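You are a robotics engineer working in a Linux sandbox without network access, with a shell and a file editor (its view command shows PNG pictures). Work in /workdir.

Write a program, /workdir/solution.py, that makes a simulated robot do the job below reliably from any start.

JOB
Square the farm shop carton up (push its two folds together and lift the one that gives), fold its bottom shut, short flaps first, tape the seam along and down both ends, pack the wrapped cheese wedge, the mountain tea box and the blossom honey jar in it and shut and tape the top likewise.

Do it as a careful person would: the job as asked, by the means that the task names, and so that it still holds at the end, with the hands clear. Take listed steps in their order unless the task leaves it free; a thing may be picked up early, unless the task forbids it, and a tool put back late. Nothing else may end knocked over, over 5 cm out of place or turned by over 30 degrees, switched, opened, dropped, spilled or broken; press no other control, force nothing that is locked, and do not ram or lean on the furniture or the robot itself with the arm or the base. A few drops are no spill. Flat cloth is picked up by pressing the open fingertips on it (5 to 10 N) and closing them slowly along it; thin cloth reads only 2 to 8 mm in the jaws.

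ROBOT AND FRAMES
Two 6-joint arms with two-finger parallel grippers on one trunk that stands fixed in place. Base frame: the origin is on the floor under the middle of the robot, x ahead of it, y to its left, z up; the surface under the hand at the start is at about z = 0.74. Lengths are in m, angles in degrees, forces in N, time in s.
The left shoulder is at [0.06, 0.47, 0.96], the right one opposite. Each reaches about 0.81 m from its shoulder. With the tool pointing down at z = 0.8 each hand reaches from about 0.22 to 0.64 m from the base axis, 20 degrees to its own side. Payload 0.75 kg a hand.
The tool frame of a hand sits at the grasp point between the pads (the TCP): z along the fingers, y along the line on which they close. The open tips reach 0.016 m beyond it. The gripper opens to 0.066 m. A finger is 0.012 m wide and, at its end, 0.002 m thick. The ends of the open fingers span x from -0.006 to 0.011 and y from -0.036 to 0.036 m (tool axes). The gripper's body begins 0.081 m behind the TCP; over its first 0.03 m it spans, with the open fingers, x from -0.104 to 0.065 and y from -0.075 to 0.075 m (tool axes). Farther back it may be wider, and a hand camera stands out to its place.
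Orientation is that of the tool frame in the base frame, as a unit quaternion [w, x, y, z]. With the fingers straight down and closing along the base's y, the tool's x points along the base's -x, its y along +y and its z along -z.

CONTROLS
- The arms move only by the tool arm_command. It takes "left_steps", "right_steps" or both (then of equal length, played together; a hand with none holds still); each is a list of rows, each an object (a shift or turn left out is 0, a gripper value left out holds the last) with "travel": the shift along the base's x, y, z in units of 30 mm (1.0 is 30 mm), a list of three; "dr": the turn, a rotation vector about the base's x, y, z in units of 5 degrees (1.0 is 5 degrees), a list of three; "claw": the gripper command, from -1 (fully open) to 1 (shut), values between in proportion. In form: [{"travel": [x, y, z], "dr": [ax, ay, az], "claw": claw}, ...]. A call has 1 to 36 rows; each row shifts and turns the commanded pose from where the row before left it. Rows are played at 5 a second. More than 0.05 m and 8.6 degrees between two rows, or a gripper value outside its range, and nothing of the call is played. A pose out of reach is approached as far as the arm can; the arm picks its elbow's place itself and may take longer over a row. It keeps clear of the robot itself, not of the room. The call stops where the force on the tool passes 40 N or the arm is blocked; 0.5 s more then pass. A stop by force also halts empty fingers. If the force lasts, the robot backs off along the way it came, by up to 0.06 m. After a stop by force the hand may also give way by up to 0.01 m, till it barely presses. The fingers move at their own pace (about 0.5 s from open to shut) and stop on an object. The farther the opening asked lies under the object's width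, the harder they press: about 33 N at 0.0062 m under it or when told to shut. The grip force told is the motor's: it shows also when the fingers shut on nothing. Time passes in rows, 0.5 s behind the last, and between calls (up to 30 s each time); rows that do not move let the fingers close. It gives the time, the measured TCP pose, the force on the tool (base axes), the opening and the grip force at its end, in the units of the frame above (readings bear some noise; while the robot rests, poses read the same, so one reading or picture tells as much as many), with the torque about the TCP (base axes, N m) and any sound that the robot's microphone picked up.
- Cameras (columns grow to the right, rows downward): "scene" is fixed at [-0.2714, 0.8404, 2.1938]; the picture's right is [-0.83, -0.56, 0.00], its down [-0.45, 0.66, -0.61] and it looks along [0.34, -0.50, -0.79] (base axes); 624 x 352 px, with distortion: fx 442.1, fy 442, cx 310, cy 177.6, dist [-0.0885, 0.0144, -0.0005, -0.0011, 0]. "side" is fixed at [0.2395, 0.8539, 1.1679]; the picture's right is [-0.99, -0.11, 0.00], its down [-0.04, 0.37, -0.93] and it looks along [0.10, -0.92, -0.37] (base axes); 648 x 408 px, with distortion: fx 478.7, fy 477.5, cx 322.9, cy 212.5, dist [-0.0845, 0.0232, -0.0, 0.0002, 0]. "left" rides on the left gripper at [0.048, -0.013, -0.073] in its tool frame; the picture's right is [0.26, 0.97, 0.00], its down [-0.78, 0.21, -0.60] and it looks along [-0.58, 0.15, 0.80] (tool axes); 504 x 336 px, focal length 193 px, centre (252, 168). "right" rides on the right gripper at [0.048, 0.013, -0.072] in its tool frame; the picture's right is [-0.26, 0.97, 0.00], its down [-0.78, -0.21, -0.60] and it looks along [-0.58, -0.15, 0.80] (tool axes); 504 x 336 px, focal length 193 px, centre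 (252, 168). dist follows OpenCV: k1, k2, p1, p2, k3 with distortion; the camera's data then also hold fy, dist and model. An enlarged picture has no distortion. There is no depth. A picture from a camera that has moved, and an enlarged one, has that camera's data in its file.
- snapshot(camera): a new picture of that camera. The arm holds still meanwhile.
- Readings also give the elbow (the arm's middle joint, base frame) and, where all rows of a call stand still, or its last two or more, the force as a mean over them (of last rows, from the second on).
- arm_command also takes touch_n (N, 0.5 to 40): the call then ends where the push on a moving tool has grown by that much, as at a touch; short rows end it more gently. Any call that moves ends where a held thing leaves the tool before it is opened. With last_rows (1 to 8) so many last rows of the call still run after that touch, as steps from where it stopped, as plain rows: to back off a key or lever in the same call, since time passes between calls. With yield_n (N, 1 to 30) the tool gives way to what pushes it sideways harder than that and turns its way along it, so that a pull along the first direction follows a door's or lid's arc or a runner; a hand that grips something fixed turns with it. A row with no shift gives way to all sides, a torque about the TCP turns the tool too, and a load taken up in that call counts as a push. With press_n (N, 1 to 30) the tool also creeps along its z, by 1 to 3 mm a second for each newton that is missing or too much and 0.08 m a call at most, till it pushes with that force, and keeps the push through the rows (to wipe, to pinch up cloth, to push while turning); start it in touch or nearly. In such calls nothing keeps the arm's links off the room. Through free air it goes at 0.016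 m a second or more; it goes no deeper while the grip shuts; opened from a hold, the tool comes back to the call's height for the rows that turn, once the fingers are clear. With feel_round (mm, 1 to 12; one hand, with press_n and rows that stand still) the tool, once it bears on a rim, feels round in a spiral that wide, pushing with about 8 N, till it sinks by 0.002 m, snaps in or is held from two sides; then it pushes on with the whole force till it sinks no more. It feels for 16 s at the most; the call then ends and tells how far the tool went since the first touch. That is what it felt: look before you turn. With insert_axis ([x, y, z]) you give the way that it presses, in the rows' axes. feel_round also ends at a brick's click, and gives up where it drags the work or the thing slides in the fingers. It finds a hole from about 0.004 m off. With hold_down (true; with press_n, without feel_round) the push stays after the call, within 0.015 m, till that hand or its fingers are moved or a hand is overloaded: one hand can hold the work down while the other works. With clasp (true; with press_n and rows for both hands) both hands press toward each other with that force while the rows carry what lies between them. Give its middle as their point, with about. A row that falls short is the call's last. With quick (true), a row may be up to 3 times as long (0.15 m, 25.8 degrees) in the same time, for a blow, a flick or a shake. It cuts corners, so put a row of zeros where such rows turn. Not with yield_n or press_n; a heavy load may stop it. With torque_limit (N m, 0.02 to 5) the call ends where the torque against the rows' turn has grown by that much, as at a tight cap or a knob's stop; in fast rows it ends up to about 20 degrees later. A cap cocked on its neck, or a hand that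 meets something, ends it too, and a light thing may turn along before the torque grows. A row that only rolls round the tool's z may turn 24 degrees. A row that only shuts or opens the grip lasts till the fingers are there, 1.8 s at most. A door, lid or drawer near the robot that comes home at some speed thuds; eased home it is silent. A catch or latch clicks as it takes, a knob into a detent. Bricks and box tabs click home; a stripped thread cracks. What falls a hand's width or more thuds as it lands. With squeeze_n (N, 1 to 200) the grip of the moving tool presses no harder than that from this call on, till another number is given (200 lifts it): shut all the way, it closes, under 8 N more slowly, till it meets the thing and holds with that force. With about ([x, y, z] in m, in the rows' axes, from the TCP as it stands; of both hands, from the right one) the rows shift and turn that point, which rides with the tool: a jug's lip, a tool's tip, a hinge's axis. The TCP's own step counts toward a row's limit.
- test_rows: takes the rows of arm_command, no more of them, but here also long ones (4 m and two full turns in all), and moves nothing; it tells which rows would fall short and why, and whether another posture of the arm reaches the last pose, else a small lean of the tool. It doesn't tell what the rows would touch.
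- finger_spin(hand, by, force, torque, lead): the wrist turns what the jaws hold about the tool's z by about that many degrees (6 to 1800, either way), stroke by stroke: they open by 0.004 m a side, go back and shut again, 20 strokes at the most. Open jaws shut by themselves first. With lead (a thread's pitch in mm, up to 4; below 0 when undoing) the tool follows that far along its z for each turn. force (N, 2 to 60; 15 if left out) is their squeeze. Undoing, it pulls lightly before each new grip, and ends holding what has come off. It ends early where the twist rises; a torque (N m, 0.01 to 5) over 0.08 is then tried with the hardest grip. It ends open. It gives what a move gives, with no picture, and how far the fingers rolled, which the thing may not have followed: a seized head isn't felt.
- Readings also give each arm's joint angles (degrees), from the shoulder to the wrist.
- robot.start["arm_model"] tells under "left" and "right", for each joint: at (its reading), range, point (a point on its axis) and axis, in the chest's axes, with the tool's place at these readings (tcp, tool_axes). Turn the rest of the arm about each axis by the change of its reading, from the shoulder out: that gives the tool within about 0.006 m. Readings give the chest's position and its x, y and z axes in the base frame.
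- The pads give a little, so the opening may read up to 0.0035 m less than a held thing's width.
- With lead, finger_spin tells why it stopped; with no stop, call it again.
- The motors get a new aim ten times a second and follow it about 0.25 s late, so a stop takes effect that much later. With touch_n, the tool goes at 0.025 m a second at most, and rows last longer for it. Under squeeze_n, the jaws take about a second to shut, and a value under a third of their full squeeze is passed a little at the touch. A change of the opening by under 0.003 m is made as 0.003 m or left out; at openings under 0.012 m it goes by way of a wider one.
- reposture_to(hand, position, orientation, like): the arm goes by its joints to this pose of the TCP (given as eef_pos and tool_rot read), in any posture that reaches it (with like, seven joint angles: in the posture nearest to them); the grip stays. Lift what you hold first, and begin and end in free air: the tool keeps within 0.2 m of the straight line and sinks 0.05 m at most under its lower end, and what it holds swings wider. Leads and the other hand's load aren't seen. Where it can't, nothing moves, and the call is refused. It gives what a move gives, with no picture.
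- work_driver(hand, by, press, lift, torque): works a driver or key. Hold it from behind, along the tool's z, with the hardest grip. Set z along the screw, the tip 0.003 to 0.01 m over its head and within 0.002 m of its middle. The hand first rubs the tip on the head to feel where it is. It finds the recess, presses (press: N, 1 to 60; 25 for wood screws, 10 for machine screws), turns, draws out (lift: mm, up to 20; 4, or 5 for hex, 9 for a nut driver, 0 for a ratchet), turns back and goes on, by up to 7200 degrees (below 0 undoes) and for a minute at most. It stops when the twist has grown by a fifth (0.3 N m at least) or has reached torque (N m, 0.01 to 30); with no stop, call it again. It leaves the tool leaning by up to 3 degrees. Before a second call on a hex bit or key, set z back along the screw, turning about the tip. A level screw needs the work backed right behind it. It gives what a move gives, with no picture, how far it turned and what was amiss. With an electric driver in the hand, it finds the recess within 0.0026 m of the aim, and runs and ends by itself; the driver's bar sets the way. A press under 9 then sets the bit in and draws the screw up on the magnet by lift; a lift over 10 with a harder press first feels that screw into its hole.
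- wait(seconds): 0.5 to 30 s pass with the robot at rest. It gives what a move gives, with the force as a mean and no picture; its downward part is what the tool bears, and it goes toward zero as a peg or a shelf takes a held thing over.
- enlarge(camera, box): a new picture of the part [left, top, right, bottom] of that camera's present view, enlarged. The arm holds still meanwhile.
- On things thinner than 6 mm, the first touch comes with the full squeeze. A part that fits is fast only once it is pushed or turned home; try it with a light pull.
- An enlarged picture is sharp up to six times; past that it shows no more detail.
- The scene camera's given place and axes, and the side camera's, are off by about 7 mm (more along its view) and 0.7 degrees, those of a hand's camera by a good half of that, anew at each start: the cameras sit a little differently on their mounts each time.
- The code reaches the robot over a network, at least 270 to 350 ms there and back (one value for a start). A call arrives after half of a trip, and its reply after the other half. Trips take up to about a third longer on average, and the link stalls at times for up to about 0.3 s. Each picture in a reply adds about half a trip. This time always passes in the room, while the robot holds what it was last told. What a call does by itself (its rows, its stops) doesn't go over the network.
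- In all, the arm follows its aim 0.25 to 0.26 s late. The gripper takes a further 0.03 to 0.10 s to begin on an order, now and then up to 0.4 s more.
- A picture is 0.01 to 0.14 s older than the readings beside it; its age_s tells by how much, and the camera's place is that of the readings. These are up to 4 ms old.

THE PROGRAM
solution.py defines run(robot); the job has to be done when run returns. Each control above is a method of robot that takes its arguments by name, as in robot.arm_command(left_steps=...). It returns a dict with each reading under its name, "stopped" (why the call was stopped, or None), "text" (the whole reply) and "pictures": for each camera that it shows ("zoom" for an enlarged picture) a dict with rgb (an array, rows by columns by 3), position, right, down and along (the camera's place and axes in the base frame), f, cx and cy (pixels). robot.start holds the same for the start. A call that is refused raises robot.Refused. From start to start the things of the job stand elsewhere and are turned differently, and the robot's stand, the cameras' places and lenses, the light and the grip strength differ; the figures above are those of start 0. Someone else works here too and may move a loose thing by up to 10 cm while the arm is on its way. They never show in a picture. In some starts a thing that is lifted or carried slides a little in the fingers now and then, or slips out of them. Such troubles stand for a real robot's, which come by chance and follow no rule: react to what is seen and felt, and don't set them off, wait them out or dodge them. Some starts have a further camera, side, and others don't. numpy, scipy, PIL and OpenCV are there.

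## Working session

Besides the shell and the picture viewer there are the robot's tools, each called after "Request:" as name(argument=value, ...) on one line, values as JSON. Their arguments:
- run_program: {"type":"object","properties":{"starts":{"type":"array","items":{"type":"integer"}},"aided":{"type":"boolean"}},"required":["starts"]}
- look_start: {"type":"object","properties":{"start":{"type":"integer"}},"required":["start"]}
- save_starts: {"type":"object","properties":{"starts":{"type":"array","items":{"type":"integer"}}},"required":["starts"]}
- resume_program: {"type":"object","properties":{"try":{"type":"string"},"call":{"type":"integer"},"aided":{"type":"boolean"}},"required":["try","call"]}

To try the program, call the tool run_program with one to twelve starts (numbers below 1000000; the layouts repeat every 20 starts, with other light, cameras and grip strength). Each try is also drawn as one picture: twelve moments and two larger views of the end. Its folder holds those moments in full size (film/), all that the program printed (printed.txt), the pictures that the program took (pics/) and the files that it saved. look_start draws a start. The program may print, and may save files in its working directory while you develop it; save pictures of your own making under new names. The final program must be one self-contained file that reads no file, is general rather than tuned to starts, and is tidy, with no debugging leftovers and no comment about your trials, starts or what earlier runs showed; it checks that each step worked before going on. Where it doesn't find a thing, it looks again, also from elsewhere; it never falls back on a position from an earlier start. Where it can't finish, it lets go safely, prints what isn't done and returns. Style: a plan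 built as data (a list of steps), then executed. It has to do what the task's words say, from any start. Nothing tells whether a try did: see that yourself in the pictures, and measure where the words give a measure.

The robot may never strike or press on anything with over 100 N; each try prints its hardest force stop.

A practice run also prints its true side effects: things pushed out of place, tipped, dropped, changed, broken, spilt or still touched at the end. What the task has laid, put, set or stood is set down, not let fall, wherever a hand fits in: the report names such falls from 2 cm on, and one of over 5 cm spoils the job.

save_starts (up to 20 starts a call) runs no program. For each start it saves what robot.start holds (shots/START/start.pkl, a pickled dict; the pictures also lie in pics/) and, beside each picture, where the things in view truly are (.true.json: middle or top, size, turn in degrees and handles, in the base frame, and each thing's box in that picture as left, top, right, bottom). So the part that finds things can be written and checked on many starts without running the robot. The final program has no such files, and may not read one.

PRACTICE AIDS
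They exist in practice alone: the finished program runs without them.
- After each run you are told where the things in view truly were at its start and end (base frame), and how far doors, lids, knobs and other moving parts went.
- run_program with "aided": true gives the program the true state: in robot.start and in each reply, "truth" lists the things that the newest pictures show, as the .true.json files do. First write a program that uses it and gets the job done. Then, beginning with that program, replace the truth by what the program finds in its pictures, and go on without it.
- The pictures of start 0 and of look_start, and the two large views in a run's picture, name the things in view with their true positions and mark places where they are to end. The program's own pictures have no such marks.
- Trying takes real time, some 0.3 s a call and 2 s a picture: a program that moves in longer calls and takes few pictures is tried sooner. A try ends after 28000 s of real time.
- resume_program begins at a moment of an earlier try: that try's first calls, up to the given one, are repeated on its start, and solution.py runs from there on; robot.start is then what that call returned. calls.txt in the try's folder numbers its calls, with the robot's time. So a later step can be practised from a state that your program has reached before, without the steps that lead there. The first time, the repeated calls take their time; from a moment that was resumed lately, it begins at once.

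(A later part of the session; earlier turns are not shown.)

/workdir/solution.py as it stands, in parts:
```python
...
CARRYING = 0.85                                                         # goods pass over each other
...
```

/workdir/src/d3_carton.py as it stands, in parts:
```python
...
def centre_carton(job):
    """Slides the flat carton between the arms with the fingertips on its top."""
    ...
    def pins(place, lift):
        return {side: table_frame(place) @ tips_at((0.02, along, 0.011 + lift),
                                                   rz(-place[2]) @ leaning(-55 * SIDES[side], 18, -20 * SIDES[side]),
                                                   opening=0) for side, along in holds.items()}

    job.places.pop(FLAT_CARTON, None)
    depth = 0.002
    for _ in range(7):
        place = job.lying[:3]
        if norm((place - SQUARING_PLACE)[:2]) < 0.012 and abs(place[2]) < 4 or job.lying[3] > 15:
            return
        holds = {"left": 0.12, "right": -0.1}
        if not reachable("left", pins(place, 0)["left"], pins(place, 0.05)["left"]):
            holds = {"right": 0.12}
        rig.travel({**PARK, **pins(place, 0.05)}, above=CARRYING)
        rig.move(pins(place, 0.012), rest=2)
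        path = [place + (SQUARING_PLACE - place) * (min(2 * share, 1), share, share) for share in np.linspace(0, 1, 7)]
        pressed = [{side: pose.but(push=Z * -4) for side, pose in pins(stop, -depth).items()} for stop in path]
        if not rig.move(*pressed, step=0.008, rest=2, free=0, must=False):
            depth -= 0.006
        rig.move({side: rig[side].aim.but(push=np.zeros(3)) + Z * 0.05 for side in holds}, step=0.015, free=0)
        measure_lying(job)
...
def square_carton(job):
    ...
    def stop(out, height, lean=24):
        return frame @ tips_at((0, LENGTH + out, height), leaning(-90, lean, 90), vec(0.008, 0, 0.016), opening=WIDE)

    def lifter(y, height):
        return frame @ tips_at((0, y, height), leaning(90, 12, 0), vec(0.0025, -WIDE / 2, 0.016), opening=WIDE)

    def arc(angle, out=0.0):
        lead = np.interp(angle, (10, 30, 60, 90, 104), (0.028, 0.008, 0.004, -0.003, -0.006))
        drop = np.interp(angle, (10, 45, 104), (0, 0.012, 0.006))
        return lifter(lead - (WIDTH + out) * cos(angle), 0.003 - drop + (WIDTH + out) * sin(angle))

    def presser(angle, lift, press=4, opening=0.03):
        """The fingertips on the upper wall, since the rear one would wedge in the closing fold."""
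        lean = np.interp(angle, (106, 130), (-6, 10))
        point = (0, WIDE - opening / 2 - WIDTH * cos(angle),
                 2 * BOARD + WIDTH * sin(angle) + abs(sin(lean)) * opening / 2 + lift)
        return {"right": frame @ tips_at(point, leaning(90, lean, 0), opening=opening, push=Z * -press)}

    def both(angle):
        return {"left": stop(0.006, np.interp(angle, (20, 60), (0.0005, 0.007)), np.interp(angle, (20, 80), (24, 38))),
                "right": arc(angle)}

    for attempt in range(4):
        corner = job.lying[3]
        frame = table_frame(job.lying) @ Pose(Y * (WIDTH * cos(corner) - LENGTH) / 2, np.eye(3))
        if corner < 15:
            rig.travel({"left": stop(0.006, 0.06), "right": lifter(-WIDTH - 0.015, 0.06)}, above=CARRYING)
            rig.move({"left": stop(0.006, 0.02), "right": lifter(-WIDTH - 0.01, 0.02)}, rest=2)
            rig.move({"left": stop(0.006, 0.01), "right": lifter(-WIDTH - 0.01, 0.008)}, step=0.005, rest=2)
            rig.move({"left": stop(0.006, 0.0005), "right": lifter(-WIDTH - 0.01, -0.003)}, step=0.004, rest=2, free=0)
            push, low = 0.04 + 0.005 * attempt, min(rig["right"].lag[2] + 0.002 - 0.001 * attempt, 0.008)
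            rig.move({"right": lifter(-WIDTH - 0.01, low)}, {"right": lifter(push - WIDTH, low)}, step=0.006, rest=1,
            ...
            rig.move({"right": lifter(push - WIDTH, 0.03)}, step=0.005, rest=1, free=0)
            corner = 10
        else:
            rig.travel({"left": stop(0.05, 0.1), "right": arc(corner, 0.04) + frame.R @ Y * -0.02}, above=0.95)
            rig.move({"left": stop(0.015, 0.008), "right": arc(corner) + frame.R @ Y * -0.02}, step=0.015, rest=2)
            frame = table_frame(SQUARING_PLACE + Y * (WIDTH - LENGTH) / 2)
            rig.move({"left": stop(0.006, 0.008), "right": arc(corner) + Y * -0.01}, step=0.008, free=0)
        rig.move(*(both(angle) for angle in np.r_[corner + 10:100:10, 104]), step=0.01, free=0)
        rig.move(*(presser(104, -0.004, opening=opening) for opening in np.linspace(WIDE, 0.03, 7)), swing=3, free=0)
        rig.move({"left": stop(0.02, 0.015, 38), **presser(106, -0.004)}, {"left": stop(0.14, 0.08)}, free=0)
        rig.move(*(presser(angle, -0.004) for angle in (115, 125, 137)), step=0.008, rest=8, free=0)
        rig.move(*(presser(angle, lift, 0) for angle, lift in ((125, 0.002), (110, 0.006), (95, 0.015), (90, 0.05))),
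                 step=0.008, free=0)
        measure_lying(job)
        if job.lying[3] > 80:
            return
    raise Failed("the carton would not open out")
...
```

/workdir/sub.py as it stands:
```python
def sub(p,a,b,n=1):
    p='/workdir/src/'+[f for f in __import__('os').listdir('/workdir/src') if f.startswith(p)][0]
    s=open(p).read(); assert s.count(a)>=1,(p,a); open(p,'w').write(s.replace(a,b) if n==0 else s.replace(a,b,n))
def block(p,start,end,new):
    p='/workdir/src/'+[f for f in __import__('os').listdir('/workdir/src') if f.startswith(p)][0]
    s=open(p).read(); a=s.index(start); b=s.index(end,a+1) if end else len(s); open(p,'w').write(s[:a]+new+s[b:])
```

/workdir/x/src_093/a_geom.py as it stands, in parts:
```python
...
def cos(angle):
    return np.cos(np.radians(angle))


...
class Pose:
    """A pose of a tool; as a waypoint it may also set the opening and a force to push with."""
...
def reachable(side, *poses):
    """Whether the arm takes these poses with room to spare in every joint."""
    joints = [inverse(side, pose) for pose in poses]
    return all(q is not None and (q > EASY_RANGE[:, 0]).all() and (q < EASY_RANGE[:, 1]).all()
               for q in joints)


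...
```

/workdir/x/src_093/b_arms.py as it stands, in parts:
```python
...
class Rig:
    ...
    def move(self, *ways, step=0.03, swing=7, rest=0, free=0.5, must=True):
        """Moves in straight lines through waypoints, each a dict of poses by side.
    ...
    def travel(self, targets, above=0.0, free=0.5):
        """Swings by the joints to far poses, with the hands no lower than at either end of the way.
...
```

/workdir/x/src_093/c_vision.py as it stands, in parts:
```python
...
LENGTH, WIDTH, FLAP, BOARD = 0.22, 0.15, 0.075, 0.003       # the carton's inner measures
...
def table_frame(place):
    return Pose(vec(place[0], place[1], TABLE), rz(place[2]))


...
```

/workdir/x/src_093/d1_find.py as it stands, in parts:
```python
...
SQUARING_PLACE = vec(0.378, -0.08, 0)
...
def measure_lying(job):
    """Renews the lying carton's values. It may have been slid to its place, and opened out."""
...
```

```bash
cd /workdir; cat src/d1_find.py src/d2_goods.py
```

```text
# ---------------------------------------------------------------------------------------------
# Steps: finding the things
# ---------------------------------------------------------------------------------------------

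@dataclass
class Held:
    """A thing in a hand."""
    side: str
    thing: Thing
    pose: Pose                  # in the tool frame
    taken_from: np.ndarray      # its place on the table


class Job:
    """What the steps share: the arms, and what has been seen of the things."""

    def __init__(self, robot):
        self.rig = Rig(robot)
        self.places = {}            # of the things that lie on the table
        self.held = None
        self.lying = None           # the lying carton's place, and the angle between its walls
        self.carton = None          # the standing carton's middle, with x along its seam and z up
        self.flaps = (0, 0, 0, 0)   # the angles of its upper flaps
        self.colour_inside = {}     # by thing: how much of its colour the carton showed without it
        self.gun_home = None        # the place where the tape gun is to be put back
        self.gun_left = None        # where it was seen once back; if it moves on, someone else did that
        self.gun_grip = None        # the grip in which it was taken
        self.gun_seat = None        # how it was last seen to sit in that grip
        self.taped_to = None        # how far along the seam the tape has been laid
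        self.stuck = False          # whether it has been heard under the pressed roller
        self.nudge = None           # what feeling and listening have added to the roller's goal
        self.trim = None            # what looking has added to its aim


LOOKOUTS = {
    FLAT_CARTON: [(0.36, -0.22), (0.42, -0.1), (0.38, -0.4)],
    GUN: [(0.38, -0.52), (0.33, -0.68), (0.52, -0.55), (0.35, -0.35)],
    **dict.fromkeys(GOODS, [(0.4, 0.17), (0.42, 0), (0.33, 0.3), (0.54, 0.2), (0.3, 0.06), (0.55, 0)])}
ALOFT = 1.01                    # a hand above this height is clear of all that is on the table
SQUARING_PLACE = vec(0.378, -0.08, 0)
WORK_PLACE, WORK_YAW = vec(0.36, -0.015, 0), -18


def look_at(rig, side, spot, distance=0.44, floor=ALOFT):
    """A hand's view of a spot on the table."""
    poses = viewpoints(rig[side], vec(spot[0], spot[1], TABLE), (distance, distance + 0.06), floor)
    if not poses:
        raise Failed(f"the {side} hand has no view of the table there")
    rig.travel({side: nearest(side, poses)}, above=floor)
    return rig.look(side)


def find(job, *things):
    """Looks from one lookout after another till it has seen where the things are."""
    missing = list(things)
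    side = "left" if things[0] in GOODS else "right"
    for spot in LOOKOUTS[things[0]]:
        view = look_at(job.rig, side, spot)
        for thing in list(missing):
            place = search([view], thing)
            if place is not None and side == "right":
                place = search([look_at(job.rig, side, place, 0.34, 0.93), view], thing)
            if place is not None:
                job.places[thing] = place
                missing.remove(thing)
        if not missing:
            return
    raise Failed("not found: the " + " and the ".join(thing.name for thing in missing))


def calibrate_arms(job):
    """Views the flat carton in many postures; how it seems to shift tells each arm's errors."""
    rig = job.rig
    rig.travel(PARK, above=ALOFT)
    for spot in LOOKOUTS[FLAT_CARTON]:
        guesses = likely_places([look_at(rig, "right", spot)], FLAT_CARTON)
        if not guesses:
            continue
        views, target = [], vec(max(guesses[0][0], 0.35), guesses[0][1], TABLE)
        for side in ("right", "left"):
            for pose in most_varied(rig[side], viewpoints(rig[side], target, (0.3, 0.38, 0.46, 0.54), 0.9), 9):
                rig.travel({side: pose})
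                views.append(rig.look(side))
            rig.travel({side: PARK[side]})
        fit = calibrate(rig, views, max(guesses, key=lambda g: covered(views, FLAT_CARTON.shape(g)).sum()))
        if fit.support > 0.7:
            job.places[FLAT_CARTON], job.lying = fit.values[:3], np.r_[fit.values[:3], FLAT]
            return
    raise Failed("the flat carton was not seen well enough")


def watch(rig, sides=SIDES):
    """Lifts the hands to where their cameras overlook the carton, and returns their views."""
    rig.travel({side: looking_at(rig[side], vec(0.37, -0.03, 0.86), 0.42, -70 * SIDES[side], 33, -60 * SIDES[side])
                for side in sides}, above=ALOFT)
    return [rig.look(side) for side in sides]


def fit_carton(views, shape, guesses, spread):
    """The carton's values from the best of some guesses, or from near them if it has been moved."""
    def best_fit(starts):
        return max((fit_outline(views, shape, start, spread, (20, 10, 5, 3)) for start in starts),
                   key=lambda fit: fit.support)

    fit = best_fit(guesses)
    if fit.support < 0.7:
        shifts = block(np.arange(-3, 4) * 0.035, np.arange(-3, 4) * 0.035, (-40, -20, 0, 20, 40))
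        fit = best_fit([fit.values] + [max((np.r_[guess[:3] + shift, guess[3:]] for shift in shifts),
                                           key=lambda start: covered(views, shape(start)).sum())
                                       for guess in guesses])
    if fit.support < 0.5:
        raise Failed("the carton does not look as it should")
    return fit.values


def measure_lying(job):
    """Renews the lying carton's values. It may have been slid to its place, and opened out."""
    def opened(lying, corner):
        return np.r_[table_frame(lying).place(Y * WIDTH * (cos(lying[3]) - cos(corner)) / 2)[:2], lying[2], corner]

    guesses = [opened(lying, corner) for lying in (job.lying, np.r_[SQUARING_PLACE, FLAT]) for corner in (FLAT, 60, 90)]
    job.lying = fit_carton(watch(job.rig), lying_carton, guesses, (0.03, 0.03, 10, 15))


def measure_carton(job, *flaps, sides=SIDES):
    """Renews the standing carton's pose and its upper flaps' angles, from guesses at those; returns
    the views that they were taken from."""
    height = job.carton.p[2]

    def shape(values):
        frame = Pose(vec(values[0], values[1], height), rz(values[2]))
        return carton_parts(frame, values[3], values[4:], 90 * (height < BOTTOM_UP))

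    guesses = [np.r_[job.carton.p[:2], heading(job.carton.R[:, 0]), 90, angles] for angles in flaps or [job.flaps]]
    views = watch(job.rig, sides)
    x, y, yaw, corner, *job.flaps = fit_carton(views, shape, guesses, (0.03, 0.03, 10, 3, 10, 10, 10, 10))
    job.carton = Pose(vec(x, y, height), rz(yaw))
    if abs(corner - 90) > 12:
        raise Failed("the carton does not stand square")
    return views


def look_again(job):
    """Renews what is known of the carton after a step that may have been left half done."""
    if job.carton:
        right, _, left, _ = job.flaps
        measure_carton(job, *((a, short, b, short) for a, b in ((right, left), (55, left), (55, 55), (90, 90))
                              for short in (0, 85)))
    elif job.lying is not None:
        measure_lying(job)


# ---------------------------------------------------------------------------------------------
# Steps: picking things up and making room
# ---------------------------------------------------------------------------------------------

SHELF = [(0.578, 0.26), (0.252, 0.22), (0.578, 0.168), (0.578, 0.12),   # where the goods wait
         (0.55, 0.275), (0.6, 0.275), (0.578, 0.21), (0.252, 0.19), (0.252, 0.25)]
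RELAYS = block((0.4, 0.47, 0.33), (0.05, -0.03, 0.12), [0])[:, :2]      # both hands reach these
ROOM_NEEDED = [(0.22, 0.505, -0.5, 0.135), (0.3, 0.505, 0.135, 0.5)]    # x and y ranges, for the hands
PACKING_LEAN = 15
LEANS = (PACKING_LEAN, 0, 25, -15, 35, 45, 55)
YAWS = (0, 180, 90, 270, 30, 210, 150, 330, 60, 240, 120, 300)
CARRYING = 0.85                                                         # goods pass over each other
OPEN_CARTON = [block([-0.115, 0.115], [-half, half], heights)           # its walls, and its spread flaps
               for half, heights in ((0.08, [-0.06, 0.06]), (0.102, [0.06, 0.085]), (0.122, [0.085, 0.125]))]


def headroom(job):
    return CARRYING if job.carton is None else 0.96


def grips(thing, leans):
    """The poses in which a hand can hold a thing, in the thing's frame."""
    return [Pose(thing.grip, leaning(yaw, lean, yaw), WIDE) for lean in leans for yaw in thing.grip_turns]


def hover(pose):
    return pose.back(0.1) + Z * 0.025


def inside(box, points, margin=0.0):
    return ((box.min(0) - margin < points) & (points < box.max(0) + margin)).all(1).any()


def meets_carton(frame, points, margin):
    return any(inside(box, frame.inverted.place(points), margin) for box in OPEN_CARTON)


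def is_clear(job, thing, points, margin):
    """Whether points keep off the robot's platform, the standing carton and all things but one."""
    return not (inside(PLATFORM, points) or job.carton and meets_carton(job.carton, points, margin)
                or any(other.touches(place, points, margin)
                       for other, place in job.places.items() if other is not thing))


def hand_room(pose):
    return np.concatenate([pose.back(distance).place(HAND_POINTS) for distance in (0, 0.025)])


def can_hold(job, side, thing, place, grip):
    pose = table_frame(place) @ grip
    carried = (hover(pose) @ grip.inverted).place(thing.footprint(np.zeros(3)) - Z * TABLE)
    return (reachable(side, pose, hover(pose)) and lowest(pose) > TABLE + 0.002
            and is_clear(job, thing, hand_room(pose), 0.006) and not inside(PLATFORM, pose.place(HAND_CAMERA), 0.022)
            and (thing is GUN or carried[:, 0].min() > PLATFORM[:, 0].max() + 0.01))


def packing_grip(job, thing, place):
    """The left hand's best grip for packing a thing, with the carton where it stands or will stand."""
    frame, planned = table_frame(place), Pose(WORK_PLACE + Z * UPRIGHT, rz(WORK_YAW))
    options = [grip for grip in grips(thing, [PACKING_LEAN]) if can_hold(job, "left", thing, place, grip)
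               and (job.carton or not meets_carton(planned, hand_room(frame @ grip), 0.018))]
    return min(options, key=lambda grip: abs(inverse("left", frame @ grip)[5]), default=None)


def out_of_the_way(thing, place, slack=0.0):
    x, y, _ = thing.footprint(place).T
    return not any(((x0 + slack < x) & (x < x1 - slack) & (y0 < y) & (y < y1 - slack)).any()
                   for x0, x1, y0, y1 in ROOM_NEEDED)


def ways_to_move(job, side, thing, place):
    """Yields a grip on a thing and a free place to take it to, for one spot after another: on the
    shelf with the left hand, or where the left hand reaches with the right one."""
    def suits(grip, goal):
        if not (is_clear(job, thing, thing.footprint(goal), 0.028) and can_hold(job, side, thing, goal, grip)):
            return False
        if side == "left":
            return out_of_the_way(thing, goal) and packing_grip(job, thing, goal)
        return any(can_hold(job, "left", thing, goal, other) for other in grips(thing, [PACKING_LEAN]))

    held = [grip for grip in grips(thing, LEANS) if can_hold(job, side, thing, place, grip)]
    for spot in SHELF if side == "left" else RELAYS:
        ways = ((grip, np.r_[spot, yaw]) for yaw in YAWS for grip in held[:8])
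        yield from itertools.islice((way for way in ways if suits(*way)), 1)


def shelving(job, waiting):
    """The left hand's moves that bring the most of the waiting goods to the shelf, in their order."""
    best = []
    for thing in waiting:
        place = job.places[thing]
        for grip, goal in list(itertools.islice(ways_to_move(job, "left", thing, place), 3)):
            job.places[thing] = goal
            moves = [("left", thing, grip, goal)] + shelving(job, [other for other in waiting if other is not thing])
            job.places[thing] = place
            if len(moves) == len(waiting):
                return moves
            best = max(best, moves, key=len)
    return best


def pick_up(job, side, thing, grip, squeeze, above):
    """Closes a hand on a thing, looking twice on the way. Returns False, with the thing's place
    renewed, if it was not where it was thought to be or is not between the fingers."""
    rig, arm = job.rig, job.rig[side]
    rig.travel({side: hover(table_frame(job.places[thing]) @ grip)}, above=above)
    for distance in (0.06, 0.03):
        known, seen = table_frame(job.places[thing]), search([rig.look(side)], thing, job.places[thing])
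        if seen is None:
            find(job, thing)
            if norm(job.places[thing][:2] - known.p[:2]) > 0.012:
                return False
            seen = job.places[thing]
            rig.travel({side: hover(known @ grip)}, above=above)
        seen[2] = heading(known.R[:, 0]) + wrap(seen[2] - heading(known.R[:, 0]), thing.turns.stop - thing.turns.start)
        job.places[thing] = seen
        pose = table_frame(seen) @ grip
        if norm(pose.p - (known @ grip).p) > 0.025 or abs(turn_of(pose.R @ (known @ grip).R.T)[2]) > 15:
            return False
        rig.move({side: pose.back(distance)}, rest=2)
    if rig.move({side: pose}, step=0.01, rest=2, free=0, must=False) and norm(arm.lag) < 0.009:
        if abs(rig.grip(side, 0, squeeze) - thing.grip_width) < 0.009:
            job.held = Held(side, thing, grip.inverted, job.places.pop(thing))
            return True
        rig.grip(side, WIDE)
    rig.move({side: hover(pose)})
    find(job, thing)
    return False


def let_go(job):
    job.rig.grip(job.held.side, WIDE)
    job.rig[job.held.side].load, job.held = (0.0, TIP), None


def fit_held(job, parts, pose, guesses, spread):
    """The values for which pose(*values) shows the held thing as its hand's camera sees it."""
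    view = job.rig.look(job.held.side)
    view.known[:] = True                # it lies in front of the fingers

    def shape(values):
        return [(colour, (view.tool @ pose(*values)).place(corners)) for colour, corners in parts]

    fit = max((fit_outline([view], shape, guess, spread, (30, 15, 7, 3)) for guess in guesses),
              key=lambda fit: fit.matched.sum())
    if fit.support < 0.24:
        raise Failed(f"the {job.held.thing.name} is not in the hand as it should be")
    return fit.values


def measure_held(job):
    """Renews the pose in the hand of one of the goods, as it may have slid."""
    def pose(droop, x, y, z):
        return Pose(vec(x, y, z), ry(-droop)) @ job.held.pose

    droop, x, _, z = fit_held(job, job.held.thing.parts, pose, block((0, -8, 8), [0], [0], [0]),
                              (5, 0.01, 0.0015, 0.005))
    job.held.pose = pose(droop, x, 0, np.clip(z / 2, -0.002, 0.008))


def lift_good(job, side, thing, grip):
    if not pick_up(job, side, thing, grip, 15, headroom(job)):
        return False
    arm = job.rig[side]
    pose, arm.load = arm.aim.but(opening=None), (0.15, np.zeros(3))
    job.rig.move({side: pose + Z * 0.025}, {side: hover(pose)}, step=0.02, free=0)
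    return True


def set_down(job, goal):
    """Sets the held one of the goods on the table, and looks where it has come to stand."""
    rig, held = job.rig, job.held
    side, thing = held.side, held.thing
    rig.travel({side: hover(table_frame(goal) @ held.pose.inverted)}, above=headroom(job))
    measure_held(job)
    pose = table_frame(goal) @ held.pose.inverted
    rig.move({side: pose + Z * 0.025}, rest=1)
    rig.move({side: pose}, step=0.007, rest=2, free=0)
    let_go(job)
    rig.move({side: pose.back(0.04)}, {side: hover(pose)}, rest=1)
    seen = search([rig.look(side)], thing, goal)
    if seen is None:
        find(job, thing)
    else:
        job.places[thing] = seen


def can_move(job, thing, place):
    return any(next(ways_to_move(job, side, thing, place), None) for side in SIDES)


def slide_box(job, thing):
    """Draws a box that no hand can grip to where one can, with the fingertips on its top."""
    rig, place = job.rig, job.places[thing]
    top = vec(place[0], place[1], TABLE + thing.room[2])
    for yaw, tilt, side in itertools.product((0, 45, -45, 90, -90), (25, 35, 45, 55), SIDES):
        toward = heading(top - SHOULDER[side])
        touch = tips_at(top, leaning(toward, tilt, toward + yaw), vec(0.008, 0, 0.016), opening=0.015)
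        if not reachable(side, touch, touch + Z * 0.04) or not is_clear(job, thing, touch.place(HAND_POINTS), 0.004):
            continue
        for length, way in itertools.product((0.05, 0.08, 0.11), (180, 150, 210, 120, 240, 90, 270, 60, 30)):
            shift = length * vec(cos(way), sin(way), 0)
            swept = np.concatenate([thing.footprint(place + shift * k / 4) for k in range(1, 5)])
            if (is_clear(job, thing, np.r_[swept, (touch + shift).place(HAND_POINTS)], 0.004)
                    and reachable(side, touch + shift)
                    and all(can_move(job, thing, place + shift * k) for k in (0.8, 1))):
                rig.travel({side: touch + Z * 0.04}, above=headroom(job))
                pressed = (touch + Z * -0.003).but(push=Z * -5)
                rig.move({side: touch + Z * 0.008}, {side: pressed}, {side: pressed + shift},
                         {side: touch + shift + Z * 0.05}, step=0.008, free=0)
                rig.travel({side: PARK[side]}, above=headroom(job))
                find(job, thing)
                return True
    return False


def set_aside(job, things):
    """Brings goods to where the left hand can fetch them, and where they leave room for the carton."""
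    rig = job.rig

    def ready(thing):
        place = job.places[thing]
        return (job.carton or out_of_the_way(thing, place, 0.012)) and packing_grip(job, thing, place)

    for _ in range(12):
        waiting = [thing for thing in things if not ready(thing)]
        if not waiting:
            return
        relays = (("right", thing, *way) for thing in waiting
                  for way in ways_to_move(job, "right", thing, job.places[thing]))
        side, thing, grip, goal = next(itertools.chain(shelving(job, waiting), relays), [None] * 4)
        if side != "left":
            rig.travel(PARK, above=headroom(job))
        if not side:
            if not any(slide_box(job, thing) for thing in waiting if thing is not JAR):
                raise Failed("no hand can get at the " + waiting[0].name)
        elif lift_good(job, side, thing, grip):
            set_down(job, goal)
        if side == "right":
            rig.travel({side: PARK[side]}, above=headroom(job))
    raise Failed("the goods could not be set aside")


def make_room(job):
    find(job, *GOODS)
    set_aside(job, GOODS)
```

```bash
cd /workdir; cat > x/e51.py <<'E'
from sub import *
sub('d3','''        if not reachable("left", pins(place, 0)["left"], pins(place, 0.05)["left"]):
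''','''        if not all(reachable(side, pose, pose + Z * 0.05) for side, pose in pins(place, 0).items()):
''')
block('d3','    for attempt in range(4):\n        corner = job.lying[3]','        rig.move(*(presser(104, -0.004, opening=opening)','''    def resistance():
        return -rig["right"].lag @ frame.R[:, 1]

    def part_layers(height):
        """The layers only part where the fingertip meets the fold at the right height. Returns 0 if
        they have, 1 if it was too low and lifted them both, and -1 if it slid over them."""
        rig.travel({"left": stop(0.006, 0.06), "right": lifter(-WIDTH - 0.015, 0.06)}, above=CARRYING)
        rig.move({"left": stop(0.006, 0.02), "right": lifter(-WIDTH - 0.01, 0.02)}, rest=2)
        rig.move({"left": stop(0.006, 0.01), "right": lifter(-WIDTH - 0.01, height)}, step=0.005, rest=2)
        rig.move({"left": stop(0.006, 0.0005)}, step=0.005, free=0)
        rig.move({"right": lifter(0.04 - WIDTH, height)}, step=0.006, rest=1, free=0)
        if resistance() < 0.008:
            return -1
        rig.move({"right": lifter(0.04 - WIDTH, 0.03)}, step=0.005, rest=1, free=0)
        rig.move(*map(both, (20, 30, 40)), step=0.01, rest=1, free=0)
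        if resistance() < 0.018:
            return 0
        rig.move(*map(both, (30, 20)), {"right": lifter(0.02 - WIDTH, height)}, {"right": lifter(-WIDTH - 0.01, height)},
                 step=0.01, free=0)
        return 1

    height = 0.0075
    for _ in range(8):
        corner = job.lying[3]
        frame = table_frame(job.lying) @ Pose(Y * (WIDTH * cos(corner) - LENGTH) / 2, np.eye(3))
        if corner < 15:
            corner, miss = 40, part_layers(height)
            if miss:
                height += 0.0015 * miss
                measure_lying(job)
                centre_carton(job)
                continue
        else:
            rig.travel({"left": stop(0.05, 0.1), "right": arc(corner, 0.04) + frame.R @ Y * -0.02}, above=0.95)
            rig.move({"left": stop(0.015, 0.008), "right": arc(corner) + frame.R @ Y * -0.02}, step=0.015, rest=2)
            frame = table_frame(SQUARING_PLACE + Y * (WIDTH - LENGTH) / 2)
            rig.move({"left": stop(0.006, 0.008), "right": arc(corner) + Y * -0.01}, step=0.008, free=0)
        rig.move(*map(both, np.r_[corner + 10:100:10, 104]), step=0.01, free=0)
''')
E
PYTHONPATH=. python3 x/e51.py; python3 build.py LAST=3; python3 dry2.py 13 15 2>&1 | tail -5; cat build.py
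```

```text
calls 94
13 cpu 2 clock 351
calls 85
15 cpu 3 clock 341
"""python3 build.py [final] [extra files...] [@RUN:STEP]"""
import sys,glob,pickle
args=sys.argv[1:]
src=''.join(open(f).read() for f in sorted(glob.glob('src/[a-e]*_*.py'))).rstrip()+'\n'
if 'final' not in args:
    for a in args:
        if a[0]=='@':
            r,k=a[1:].split(':'); d=glob.glob(f'runs/{r}*')[0]; h=pickle.load(open(d+'/state.pkl','rb')); k=int(k)
            src+='RESUME=%r\n'%((k,)+h[k],); print('resume',d.split('/')[1],'call',h[k][0])
        elif '=' in a: src+=a+'\n'
    src+=open('src/z_dev.py').read()
    for a in args:
        if a.endswith('.py'): src+='\n'+open(a).read()
open('solution.py','w').write(src)
```

```bash
cd /workdir; head -30 dry2.py | cut -c1-220; grep -n "replace\|exec" dry2.py | cut -c1-200
```

```text
"""kinematic dry run of solution.py with vision replaced by nominal values: python3 dry2.py [starts]"""
import sys,os,pickle,types,numpy as np,time,glob,json
from scipy.spatial.transform import Rotation as Ro
def things(s):
    T={}
    for k in glob.glob(f'/workdir/shots/{s}/**/*.true.json',recursive=True):
        d=json.load(open(k)); d=d if isinstance(d,list) else d.get('things',d)
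        for t in d: T[t['name']]=t
    T.setdefault('red tape gun',{'centre':[0.394,-0.536,0.769],'yaw':10.0}); T.setdefault('farm shop carton',{'centre':[.386,-.197,.74],'yaw':-102.6})
    return T
def dry(st):
    d=pickle.load(open(f'/workdir/shots/{st}/start.pkl','rb')); T=things(st); os.makedirs('/tmp/dry',exist_ok=True); os.chdir('/tmp/dry')
    S=types.ModuleType('S'); sys.modules['S']=S; exec(compile(open('/workdir/solution.py').read(),'solution.py','exec'),S.__dict__)
    W={th:np.r_[T[n]['centre'][:2],T[n]['yaw']] for n,th in(('wrapped cheese wedge',S.CHEESE),('mountain tea box',S.TEA),('blossom honey jar',S.JAR),('red tape gun',S.GUN),('farm shop carton',S.FLAT_CARTON))}
    W[S.GUN][:2]+=(S.rz(W[S.GUN][2])@[.0367,.0098,0])[:2]; c=W[S.FLAT_CARTON]; c[:2]+=(S.rz(c[2])@[.075,0,0])[:2]; c[2]+=90
    S.Rig.look=lambda self,side:types.SimpleNamespace(truth={},tool=self[side].pose,saturation=0,value=0,past_fingers=np.zeros(1),project=lambda p:p)
    def search(views,th,known=None):
        if known is not None: W[th]=np.array(known,float)
        return W[th].copy()
    S.search=search; S.likely_places=lambda v,th:[W[th]]; S.covered=lambda *a:np.zeros(1)
    S.calibrate=lambda rig,v,g:types.SimpleNamespace(values=g,support=1); S.fit_carton=lambda v,sh,g,sp:g[{'centre_carton':3,'square_carton':-1}.get(sys._getframe(2).f_code.co_name,0)]
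    seen=set(); S.is_packed=lambda job,t:t in seen or seen.add(t)
    sb=S.slide_box
    def slide(job,th):
        r=sb(job,th)
        return r
    mv=S.Rig.move
    S.measure_held=lambda job:None; S.measure_gun=lambda job:None; S.trim_aim=lambda *a:np.zeros(3); S.roller_seen=lambda *a:np.r_[.125,0,0]; S.overlap=lambda *a:1; S.sample=lambda im,p:np.zeros(p.shape[:-1]); cnt=__impo
    pu=S.pick_up; width=[0.003]
    def pick(job,side,th,*a): width[0]=th.grip_width; S.say('   pick',side,th.name,job.places[th]); r=pu(job,side,th,*a); width[0]=0.003; return r
1:"""kinematic dry run of solution.py with vision replaced by nominal values: python3 dry2.py [starts]"""
13:    S=types.ModuleType('S'); sys.modules['S']=S; exec(compile(open('/workdir/solution.py').read(),'solution.py','exec'),S.__dict__)
```

Request:
run_program(starts=[3,13,15,18,19], aided=true)

```text
start 3: the program ran to its end; ended at 411 s after 146 calls; force stops 0; side effects: none; picture: runs/094_start3/film.png
truly, at the start (base frame, m): wrapped cheese wedge middle [0.381, 0.008, 0.76], turned -59.0 degrees; farm shop carton inside top [0.343, -0.194, 0.818], turned -103.0 degrees; mountain tea box middle [0.609, 0.056, 0.76], turned 54.0 degrees; blossom honey jar middle [0.504, 0.011, 0.771], turned -97.0 degrees; farm shop carton left wall middle [0.395, -0.17, 0.748], turned to 2.0 degrees (shut 90.0, open 0.0); farm shop carton left bottom flap middle [0.312, -0.151, 0.748], turned to 0.0 degrees (shut 90.0, open 0.0); farm shop carton front bottom flap middle [0.3, -0.184, 0.742], turned to 0.0 degrees (shut 90.0, open 0.0); farm shop carton back wall middle [0.353, -0.35, 0.751], turned to 178.0 degrees (shut 90.0, open 0.0); farm shop carton back bottom flap middle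 [0.266, -0.33, 0.751], turned to 0.0 degrees (shut 90.0, open 0.0); farm shop carton left top flap middle [0.477, -0.189, 0.748], turned to 0.0 degrees (shut 90.0, open 0.0); farm shop carton front top flap middle [0.473, -0.224, 0.742], turned to 0.0 degrees (shut 90.0, open 0.0); farm shop carton right wall middle [0.345, -0.385, 0.744], turned to 2.0 degrees (shut 90.0, open 0.0); farm shop carton back top flap middle [0.439, -0.37, 0.751], turned to 0.0 degrees (shut 90.0, open 0.0); farm shop carton right bottom flap middle [0.262, -0.365, 0.744], turned to -0.0 degrees (shut 90.0, open 0.0); farm shop carton right top flap middle [0.428, -0.404, 0.744], turned to -0.0 degrees (shut 90.0, open 0.0); leaflet middle [0.691, -0.281, 0.873], turned -90.0 degrees
truly, at the end (base frame, m): wrapped cheese wedge middle [0.58, 0.257, 0.76], turned 0.0 degrees; farm shop carton inside top [0.335, -0.013, 0.818], turned -91.0 degrees; mountain tea box middle [0.58, 0.165, 0.76], turned 0.0 degrees; blossom honey jar middle [0.255, 0.217, 0.771], turned -96.0 degrees; farm shop carton back bottom flap middle [0.291, -0.026, 0.895], turned to 0.0 degrees (shut 90.0, open 0.0); farm shop carton back wall middle [0.38, -0.027, 0.895], turned to 95.2 degrees (shut 90.0, open 0.0); farm shop carton back top flap middle [0.468, -0.028, 0.895], turned to 0.0 degrees (shut 90.0, open 0.0); farm shop carton left bottom flap middle [0.296, 0.092, 0.819], turned to 0.0 degrees (shut 90.0, open 0.0); farm shop carton left wall middle [0.381, 0.092, 0.819], turned to 84.8 degrees (shut 90.0, open 0.0); farm shop carton right bottom flap middle [0.294, -0.131, 0.818], turned to -0.0 degrees (shut 90.0, open 0.0); farm shop carton right wall middle [0.379, -0.132, 0.818], turned to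 84.8 degrees (shut 90.0, open 0.0); farm shop carton left top flap middle [0.466, 0.091, 0.819], turned to 0.0 degrees (shut 90.0, open 0.0); farm shop carton right top flap middle [0.464, -0.133, 0.818], turned to 0.0 degrees (shut 90.0, open 0.0); farm shop carton front bottom flap middle [0.291, -0.013, 0.742], turned to 0.1 degrees (shut 90.0, open 0.0)
truly, parts that move: farm shop carton left wall turns from 90 (shut) to 0 (open) degrees: 2 at the start, 2 to 135 on the way, 84.8 at the end; farm shop carton left bottom flap turns from 90 (shut) to 0 (open) degrees: 0 at the start, 0 to 0 on the way, 0 at the end; farm shop carton front bottom flap turns from 90 (shut) to 0 (open) degrees: 0 at the start, 0 to 0.1 on the way, 0.1 at the end; farm shop carton back wall turns from 90 (shut) to 0 (open) degrees: 178 at the start, 45 to 178 on the way, 95.2 at the end; farm shop carton back bottom flap turns from 90 (shut) to 0 (open) degrees: 0 at the start, 0 to 0 on the way, 0 at the end; farm shop carton left top flap turns from 90 (shut) to 0 (open) degrees: 0 at the start, 0 to 0 on the way, 0 at the end; farm shop carton front top flap turns from 90 (shut) to 0 (open) degrees: 0 at the start, 0 to 0.2 on the way, 0.2 at the end; farm shop carton right wall turns from 90 (shut) to 0 (open) degrees: 2 at the start, 2 to 135 on the way, 84.8 at the end
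calls 146

start 13: the program ran to its end; ended at 368 s after 131 calls; force stops 0; side effects: none; picture: runs/094_start13/film.png
truly, at the start (base frame, m): farm shop carton middle [0.289, -0.163, 0.742], turned -102.0 degrees; wrapped cheese wedge middle [0.319, 0.043, 0.76], turned -30.0 degrees; farm shop carton inside top [0.245, -0.154, 0.818], turned -102.0 degrees; mountain tea box middle [0.492, -0.062, 0.76], turned 52.0 degrees; blossom honey jar middle [0.393, 0.209, 0.771], turned -17.0 degrees; farm shop carton back top flap middle [0.345, -0.328, 0.751], turned to 0.0 degrees (shut 90.0, open 0.0); farm shop carton front top flap middle [0.376, -0.181, 0.742], turned to 0.0 degrees (shut 90.0, open 0.0); farm shop carton left top flap middle [0.379, -0.146, 0.748], turned to 0.0 degrees (shut 90.0, open 0.0); farm shop carton back wall middle [0.258, -0.31, 0.751], turned to 178.0 degrees (shut 90.0, open 0.0); farm shop carton left wall middle [0.296, -0.129, 0.748], turned to 2.0 degrees (shut 90.0, open 0.0); leaflet middle [0.684, -0.249, 0.873], turned -87.0 degrees; farm shop carton left bottom flap middle [0.212, -0.112, 0.748], turned to 0.0 degrees (shut 90.0, open 0.0); farm shop carton back bottom flap middle [0.171, -0.292, 0.751], turned to 0.0 degrees (shut 90.0, open 0.0); farm shop carton front bottom flap middle [0.202, -0.145, 0.742], turned to 0.0 degrees (shut 90.0, open 0.0); red tape gun middle [0.408, -0.596, 0.769], turned -13.0 degrees
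truly, at the end (base frame, m): farm shop carton middle [0.383, -0.015, 0.742], turned -88.0 degrees; wrapped cheese wedge middle [0.575, 0.266, 0.76], turned 0.0 degrees; farm shop carton inside top [0.338, -0.017, 0.818], turned -88.0 degrees; mountain tea box middle [0.577, 0.175, 0.76], turned 0.0 degrees; blossom honey jar middle [0.248, 0.228, 0.771], turned -17.0 degrees; farm shop carton back bottom flap middle [0.295, -0.032, 0.895], turned to 0.0 degrees (shut 90.0, open 0.0); farm shop carton back wall middle [0.384, -0.028, 0.895], turned to 95.0 degrees (shut 90.0, open 0.0); farm shop carton back top flap middle [0.472, -0.024, 0.895], turned to 0.0 degrees (shut 90.0, open 0.0); farm shop carton right bottom flap middle [0.303, -0.137, 0.818], turned to -0.0 degrees (shut 90.0, open 0.0); farm shop carton left bottom flap middle [0.294, 0.087, 0.819], turned to 0.0 degrees (shut 90.0, open 0.0); farm shop carton left wall middle [0.379, 0.09, 0.819], turned to 85.0 degrees (shut 90.0, open 0.0); farm shop carton right wall middle [0.388, -0.133, 0.818], turned to 85.0 degrees (shut 90.0, open 0.0); farm shop carton left top flap middle [0.463, 0.094, 0.819], turned to 0.0 degrees (shut 90.0, open 0.0); farm shop carton right top flap middle [0.473, -0.13, 0.818], turned to -0.0 degrees (shut 90.0, open 0.0); farm shop carton front bottom flap middle [0.294, -0.019, 0.742], turned to 0.2 degrees (shut 90.0, open 0.0)
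truly, parts that move: farm shop carton back top flap turns from 90 (shut) to 0 (open) degrees: 0 at the start, 0 to 0 on the way, 0 at the end; farm shop carton front top flap turns from 90 (shut) to 0 (open) degrees: 0 at the start, 0 to 0 on the way, 0 at the end; farm shop carton left top flap turns from 90 (shut) to 0 (open) degrees: 0 at the start, 0 to 0 on the way, 0 at the end; farm shop carton back wall turns from 90 (shut) to 0 (open) degrees: 178 at the start, 45 to 178 on the way, 95 at the end; farm shop carton left wall turns from 90 (shut) to 0 (open) degrees: 2 at the start, 2 to 135 on the way, 85 at the end; farm shop carton left bottom flap turns from 90 (shut) to 0 (open) degrees: 0 at the start, 0 to 0 on the way, 0 at the end; farm shop carton back bottom flap turns from 90 (shut) to 0 (open) degrees: 0 at the start, 0 to 0 on the way, 0 at the end; farm shop carton front bottom flap turns from 90 (shut) to 0 (open) degrees: 0 at the start, 0 to 0.2 on the way, 0.2 at the end
calls 131

start 15: the program ran to its end; ended at 364 s after 130 calls; force stops 0; side effects: none; picture: runs/094_start15/film.png
truly, at the start (base frame, m): farm shop carton middle [0.424, -0.263, 0.742], turned -123.0 degrees; wrapped cheese wedge middle [0.303, 0.194, 0.76], turned 165.0 degrees; farm shop carton inside top [0.386, -0.239, 0.818], turned -123.0 degrees; mountain tea box middle [0.509, 0.028, 0.76], turned -99.0 degrees; blossom honey jar middle [0.375, 0.018, 0.771], turned 24.0 degrees; farm shop carton back wall middle [0.342, -0.389, 0.751], turned to 178.0 degrees (shut 90.0, open 0.0); farm shop carton back bottom flap middle [0.268, -0.34, 0.751], turned to 0.0 degrees (shut 90.0, open 0.0); farm shop carton back top flap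 middle [0.416, -0.437, 0.751], turned to 0.0 degrees (shut 90.0, open 0.0); farm shop carton right wall middle [0.323, -0.418, 0.744], turned to 2.0 degrees (shut 90.0, open 0.0); farm shop carton left wall middle [0.443, -0.234, 0.748], turned to 2.0 degrees (shut 90.0, open 0.0); farm shop carton right bottom flap middle [0.252, -0.372, 0.744], turned to -0.0 degrees (shut 90.0, open 0.0); farm shop carton front bottom flap middle [0.349, -0.215, 0.742], turned to 0.0 degrees (shut 90.0, open 0.0); farm shop carton right top flap middle [0.394, -0.465, 0.744], turned to -0.0 degrees (shut 90.0, open 0.0); farm shop carton left bottom flap middle [0.372, -0.187, 0.748], turned to 0.0 degrees (shut 90.0, open 0.0); farm shop carton front top flap middle [0.498, -0.312, 0.742], turned to 0.0 degrees (shut 90.0, open 0.0); farm shop carton left top flap middle [0.514, -0.28, 0.748], turned to 0.0 degrees (shut 90.0, open 0.0)
truly, at the end (base frame, m): farm shop carton middle [0.383, -0.014, 0.742], turned -89.0 degrees; wrapped cheese wedge middle [0.586, 0.261, 0.76], turned 0.0 degrees; farm shop carton inside top [0.339, -0.015, 0.818], turned -89.0 degrees; mountain tea box middle [0.585, 0.167, 0.76], turned -1.0 degrees; blossom honey jar middle [0.25, 0.219, 0.771], turned 24.0 degrees; farm shop carton back bottom flap middle [0.295, -0.028, 0.895], turned to 0.0 degrees (shut 90.0, open 0.0); farm shop carton back wall middle [0.384, -0.027, 0.895], turned to 94.8 degrees (shut 90.0, open 0.0); farm shop carton back top flap middle [0.472, -0.026, 0.895], turned to 0.0 degrees (shut 90.0, open 0.0); farm shop carton left bottom flap middle [0.297, 0.091, 0.819], turned to 0.0 degrees (shut 90.0, open 0.0); farm shop carton left wall middle [0.382, 0.091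, 0.819], turned to 85.2 degrees (shut 90.0, open 0.0); farm shop carton right bottom flap middle [0.3, -0.133, 0.818], turned to -0.0 degrees (shut 90.0, open 0.0); farm shop carton right wall middle [0.385, -0.132, 0.818], turned to 85.2 degrees (shut 90.0, open 0.0); farm shop carton left top flap middle [0.467, 0.092, 0.819], turned to -0.0 degrees (shut 90.0, open 0.0); farm shop carton right top flap middle [0.47, -0.131, 0.818], turned to -0.0 degrees (shut 90.0, open 0.0); farm shop carton front bottom flap middle [0.295, -0.015, 0.742], turned to 0.2 degrees (shut 90.0, open 0.0)
truly, parts that move: farm shop carton back wall turns from 90 (shut) to 0 (open) degrees: 178 at the start, 45 to 178 on the way, 94.8 at the end; farm shop carton back bottom flap turns from 90 (shut) to 0 (open) degrees: 0 at the start, 0 to 0 on the way, 0 at the end; farm shop carton back top flap turns from 90 (shut) to 0 (open) degrees: 0 at the start, 0 to 0 on the way, 0 at the end; farm shop carton right wall turns from 90 (shut) to 0 (open) degrees: 2 at the start, 2 to 135 on the way, 85.2 at the end; farm shop carton left wall turns from 90 (shut) to 0 (open) degrees: 2 at the start, 2 to 135 on the way, 85.2 at the end; farm shop carton right bottom flap turns from 90 (shut) to 0 (open) degrees: -0 at the start, -0 to -0 on the way, -0 at the end; farm shop carton front bottom flap turns from 90 (shut) to 0 (open) degrees: 0 at the start, 0 to 0.2 on the way, 0.2 at the end; farm shop carton right top flap turns from 90 (shut) to 0 (open) degrees: -0 at the start, -0 to -0 on the way, -0 at the end
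calls 130

start 18: the program ran to its end; ended at 323 s after 120 calls; force stops 0; side effects: none; picture: runs/094_start18/film.png
truly, at the start (base frame, m): farm shop carton middle [0.365, -0.149, 0.742], turned -106.0 degrees; wrapped cheese wedge middle [0.385, 0.266, 0.76], turned -126.0 degrees; farm shop carton inside top [0.322, -0.137, 0.818], turned -106.0 degrees; mountain tea box middle [0.421, 0.042, 0.76], turned -153.0 degrees; blossom honey jar middle [0.274, 0.079, 0.771], turned 117.0 degrees; farm shop carton left wall middle [0.375, -0.115, 0.748], turned to 2.0 degrees (shut 90.0, open 0.0); farm shop carton left top flap middle [0.457, -0.138, 0.748], turned to 0.0 degrees (shut 90.0, open 0.0); farm shop carton front top flap middle [0.451, -0.173, 0.742], turned to 0.0 degrees (shut 90.0, open 0.0); farm shop carton back wall middle [0.324, -0.293, 0.751], turned to 178.0 degrees (shut 90.0, open 0.0); farm shop carton left bottom flap middle [0.293, -0.092, 0.748], turned to 0.0 degrees (shut 90.0, open 0.0); farm shop carton front bottom flap middle [0.28, -0.125, 0.742], turned to 0.0 degrees (shut 90.0, open 0.0); farm shop carton back top flap middle [0.41, -0.317, 0.751], turned to 0.0 degrees (shut 90.0, open 0.0); farm shop carton back bottom flap middle [0.239, -0.269, 0.751], turned to 0.0 degrees (shut 90.0, open 0.0); farm shop carton right wall middle [0.315, -0.327, 0.744], turned to 2.0 degrees (shut 90.0, open 0.0); farm shop carton right top flap middle [0.396, -0.35, 0.744], turned to -0.0 degrees (shut 90.0, open 0.0); farm shop carton right bottom flap middle [0.233, -0.304, 0.744], turned to -0.0 degrees (shut 90.0, open 0.0)
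truly, at the end (base frame, m): farm shop carton middle [0.374, -0.016, 0.742], turned -88.0 degrees; wrapped cheese wedge middle [0.573, 0.263, 0.76], turned 1.0 degrees; farm shop carton inside top [0.329, -0.017, 0.818], turned -88.0 degrees; mountain tea box middle [0.576, 0.171, 0.76], turned -180.0 degrees; blossom honey jar middle [0.25, 0.226, 0.771], turned 116.0 degrees; farm shop carton back bottom flap middle [0.286, -0.032, 0.895], turned to 0.0 degrees (shut 90.0, open 0.0); farm shop carton back wall middle [0.375, -0.029, 0.895], turned to 95.1 degrees (shut 90.0, open 0.0); farm shop carton back top flap middle [0.463, -0.025, 0.895], turned to 0.0 degrees (shut 90.0, open 0.0); farm shop carton right bottom flap middle [0.294, -0.137, 0.818], turned to -0.0 degrees (shut 90.0, open 0.0); farm shop carton left wall middle [0.37, 0.09, 0.819], turned to 84.9 degrees (shut 90.0, open 0.0); farm shop carton right wall middle [0.379, -0.134, 0.818], turned to 84.9 degrees (shut 90.0, open 0.0); farm shop carton left bottom flap middle [0.285, 0.086, 0.819], turned to 0.0 degrees (shut 90.0, open 0.0); farm shop carton left top flap middle [0.455, 0.093, 0.819], turned to -0.0 degrees (shut 90.0, open 0.0); farm shop carton right top flap middle [0.464, -0.13, 0.818], turned to 0.0 degrees (shut 90.0, open 0.0); farm shop carton front bottom flap middle [0.285, -0.019, 0.742], turned to 0.0 degrees (shut 90.0, open 0.0)
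truly, parts that move: farm shop carton left wall turns from 90 (shut) to 0 (open) degrees: 2 at the start, 2 to 135 on the way, 84.9 at the end; farm shop carton left top flap turns from 90 (shut) to 0 (open) degrees: 0 at the start, 0 to 0 on the way, -0 at the end; farm shop carton front top flap turns from 90 (shut) to 0 (open) degrees: 0 at the start, 0 to 0.3 on the way, 0.3 at the end; farm shop carton back wall turns from 90 (shut) to 0 (open) degrees: 178 at the start, 45 to 178 on the way, 95.1 at the end; farm shop carton left bottom flap turns from 90 (shut) to 0 (open) degrees: 0 at the start, 0 to 0 on the way, 0 at the end; farm shop carton front bottom flap turns from 90 (shut) to 0 (open) degrees: 0 at the start, 0 to 0 on the way, 0 at the end; farm shop carton back top flap turns from 90 (shut) to 0 (open) degrees: 0 at the start, 0 to 0 on the way, 0 at the end; farm shop carton back bottom flap turns from 90 (shut) to 0 (open) degrees: 0 at the start, 0 to 0 on the way, 0 at the end
calls 120

start 19: the program ran to its end; ended at 515 s after 184 calls; force stops 0; side effects: none; picture: runs/094_start19/film.png
truly, at the start (base frame, m): farm shop carton middle [0.375, -0.125, 0.742], turned -90.0 degrees; wrapped cheese wedge middle [0.48, 0.161, 0.76], turned -16.0 degrees; farm shop carton inside top [0.33, -0.125, 0.818], turned -90.0 degrees; mountain tea box middle [0.572, 0.04, 0.76], turned -99.0 degrees; blossom honey jar middle [0.405, 0.04, 0.771], turned 22.0 degrees; farm shop carton back wall middle [0.375, -0.275, 0.751], turned to 178.0 degrees (shut 90.0, open 0.0); farm shop carton back bottom flap middle [0.286, -0.275, 0.751], turned to 0.0 degrees (shut 90.0, open 0.0); farm shop carton back top flap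 middle [0.464, -0.275, 0.751], turned to 0.0 degrees (shut 90.0, open 0.0); farm shop carton left wall middle [0.375, -0.09, 0.748], turned to 2.0 degrees (shut 90.0, open 0.0); farm shop carton front bottom flap middle [0.286, -0.125, 0.742], turned to 0.0 degrees (shut 90.0, open 0.0); farm shop carton front top flap middle [0.464, -0.125, 0.742], turned to 0.0 degrees (shut 90.0, open 0.0); farm shop carton left bottom flap middle [0.29, -0.09, 0.748], turned to 0.0 degrees (shut 90.0, open 0.0); farm shop carton left top flap middle [0.46, -0.09, 0.748], turned to 0.0 degrees (shut 90.0, open 0.0); red tape gun middle [0.394, -0.536, 0.769], turned 10.0 degrees; leaflet middle [0.729, -0.2, 0.873], turned -90.0 degrees
truly, at the end (base frame, m): farm shop carton middle [0.374, -0.002, 0.742], turned -87.0 degrees; wrapped cheese wedge middle [0.576, 0.271, 0.76], turned 0.0 degrees; farm shop carton inside top [0.329, -0.004, 0.818], turned -87.0 degrees; mountain tea box middle [0.578, 0.178, 0.76], turned 0.0 degrees; blossom honey jar middle [0.245, 0.225, 0.771], turned 22.0 degrees; farm shop carton back wall middle [0.374, -0.013, 0.895], turned to 94.5 degrees (shut 90.0, open 0.0); farm shop carton back bottom flap middle [0.286, -0.017, 0.895], turned to 0.0 degrees (shut 90.0, open 0.0); farm shop carton back top flap middle [0.463, -0.009, 0.895], turned to 0.0 degrees (shut 90.0, open 0.0); farm shop carton right bottom flap middle [0.294, -0.123, 0.818], turned to 0.0 degrees (shut 90.0, open 0.0); farm shop carton left wall middle [0.369, 0.104, 0.819], turned to 85.5 degrees (shut 90.0, open 0.0); farm shop carton right wall middle [0.379, -0.119, 0.818], turned to 85.5 degrees (shut 90.0, open 0.0); farm shop carton left bottom flap middle [0.284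, 0.1, 0.819], turned to 0.0 degrees (shut 90.0, open 0.0); farm shop carton left top flap middle [0.454, 0.108, 0.819], turned to 0.0 degrees (shut 90.0, open 0.0); farm shop carton right top flap middle [0.464, -0.115, 0.818], turned to 0.0 degrees (shut 90.0, open 0.0); farm shop carton front bottom flap middle [0.285, -0.006, 0.742], turned to 0.1 degrees (shut 90.0, open 0.0)
truly, parts that move: farm shop carton back wall turns from 90 (shut) to 0 (open) degrees: 178 at the start, 45 to 178 on the way, 94.5 at the end; farm shop carton back bottom flap turns from 90 (shut) to 0 (open) degrees: 0 at the start, 0 to 0 on the way, 0 at the end; farm shop carton back top flap turns from 90 (shut) to 0 (open) degrees: 0 at the start, 0 to 0 on the way, 0 at the end; farm shop carton left wall turns from 90 (shut) to 0 (open) degrees: 2 at the start, 2 to 135 on the way, 85.5 at the end; farm shop carton front bottom flap turns from 90 (shut) to 0 (open) degrees: 0 at the start, 0 to 0.1 on the way, 0.1 at the end; farm shop carton front top flap turns from 90 (shut) to 0 (open) degrees: 0 at the start, 0 to 0 on the way, 0 at the end; farm shop carton left bottom flap turns from 90 (shut) to 0 (open) degrees: 0 at the start, 0 to 0 on the way, 0 at the end; farm shop carton left top flap turns from 90 (shut) to 0 (open) degrees: 0 at the start, 0 to 0 on the way, 0 at the end
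calls 184
```

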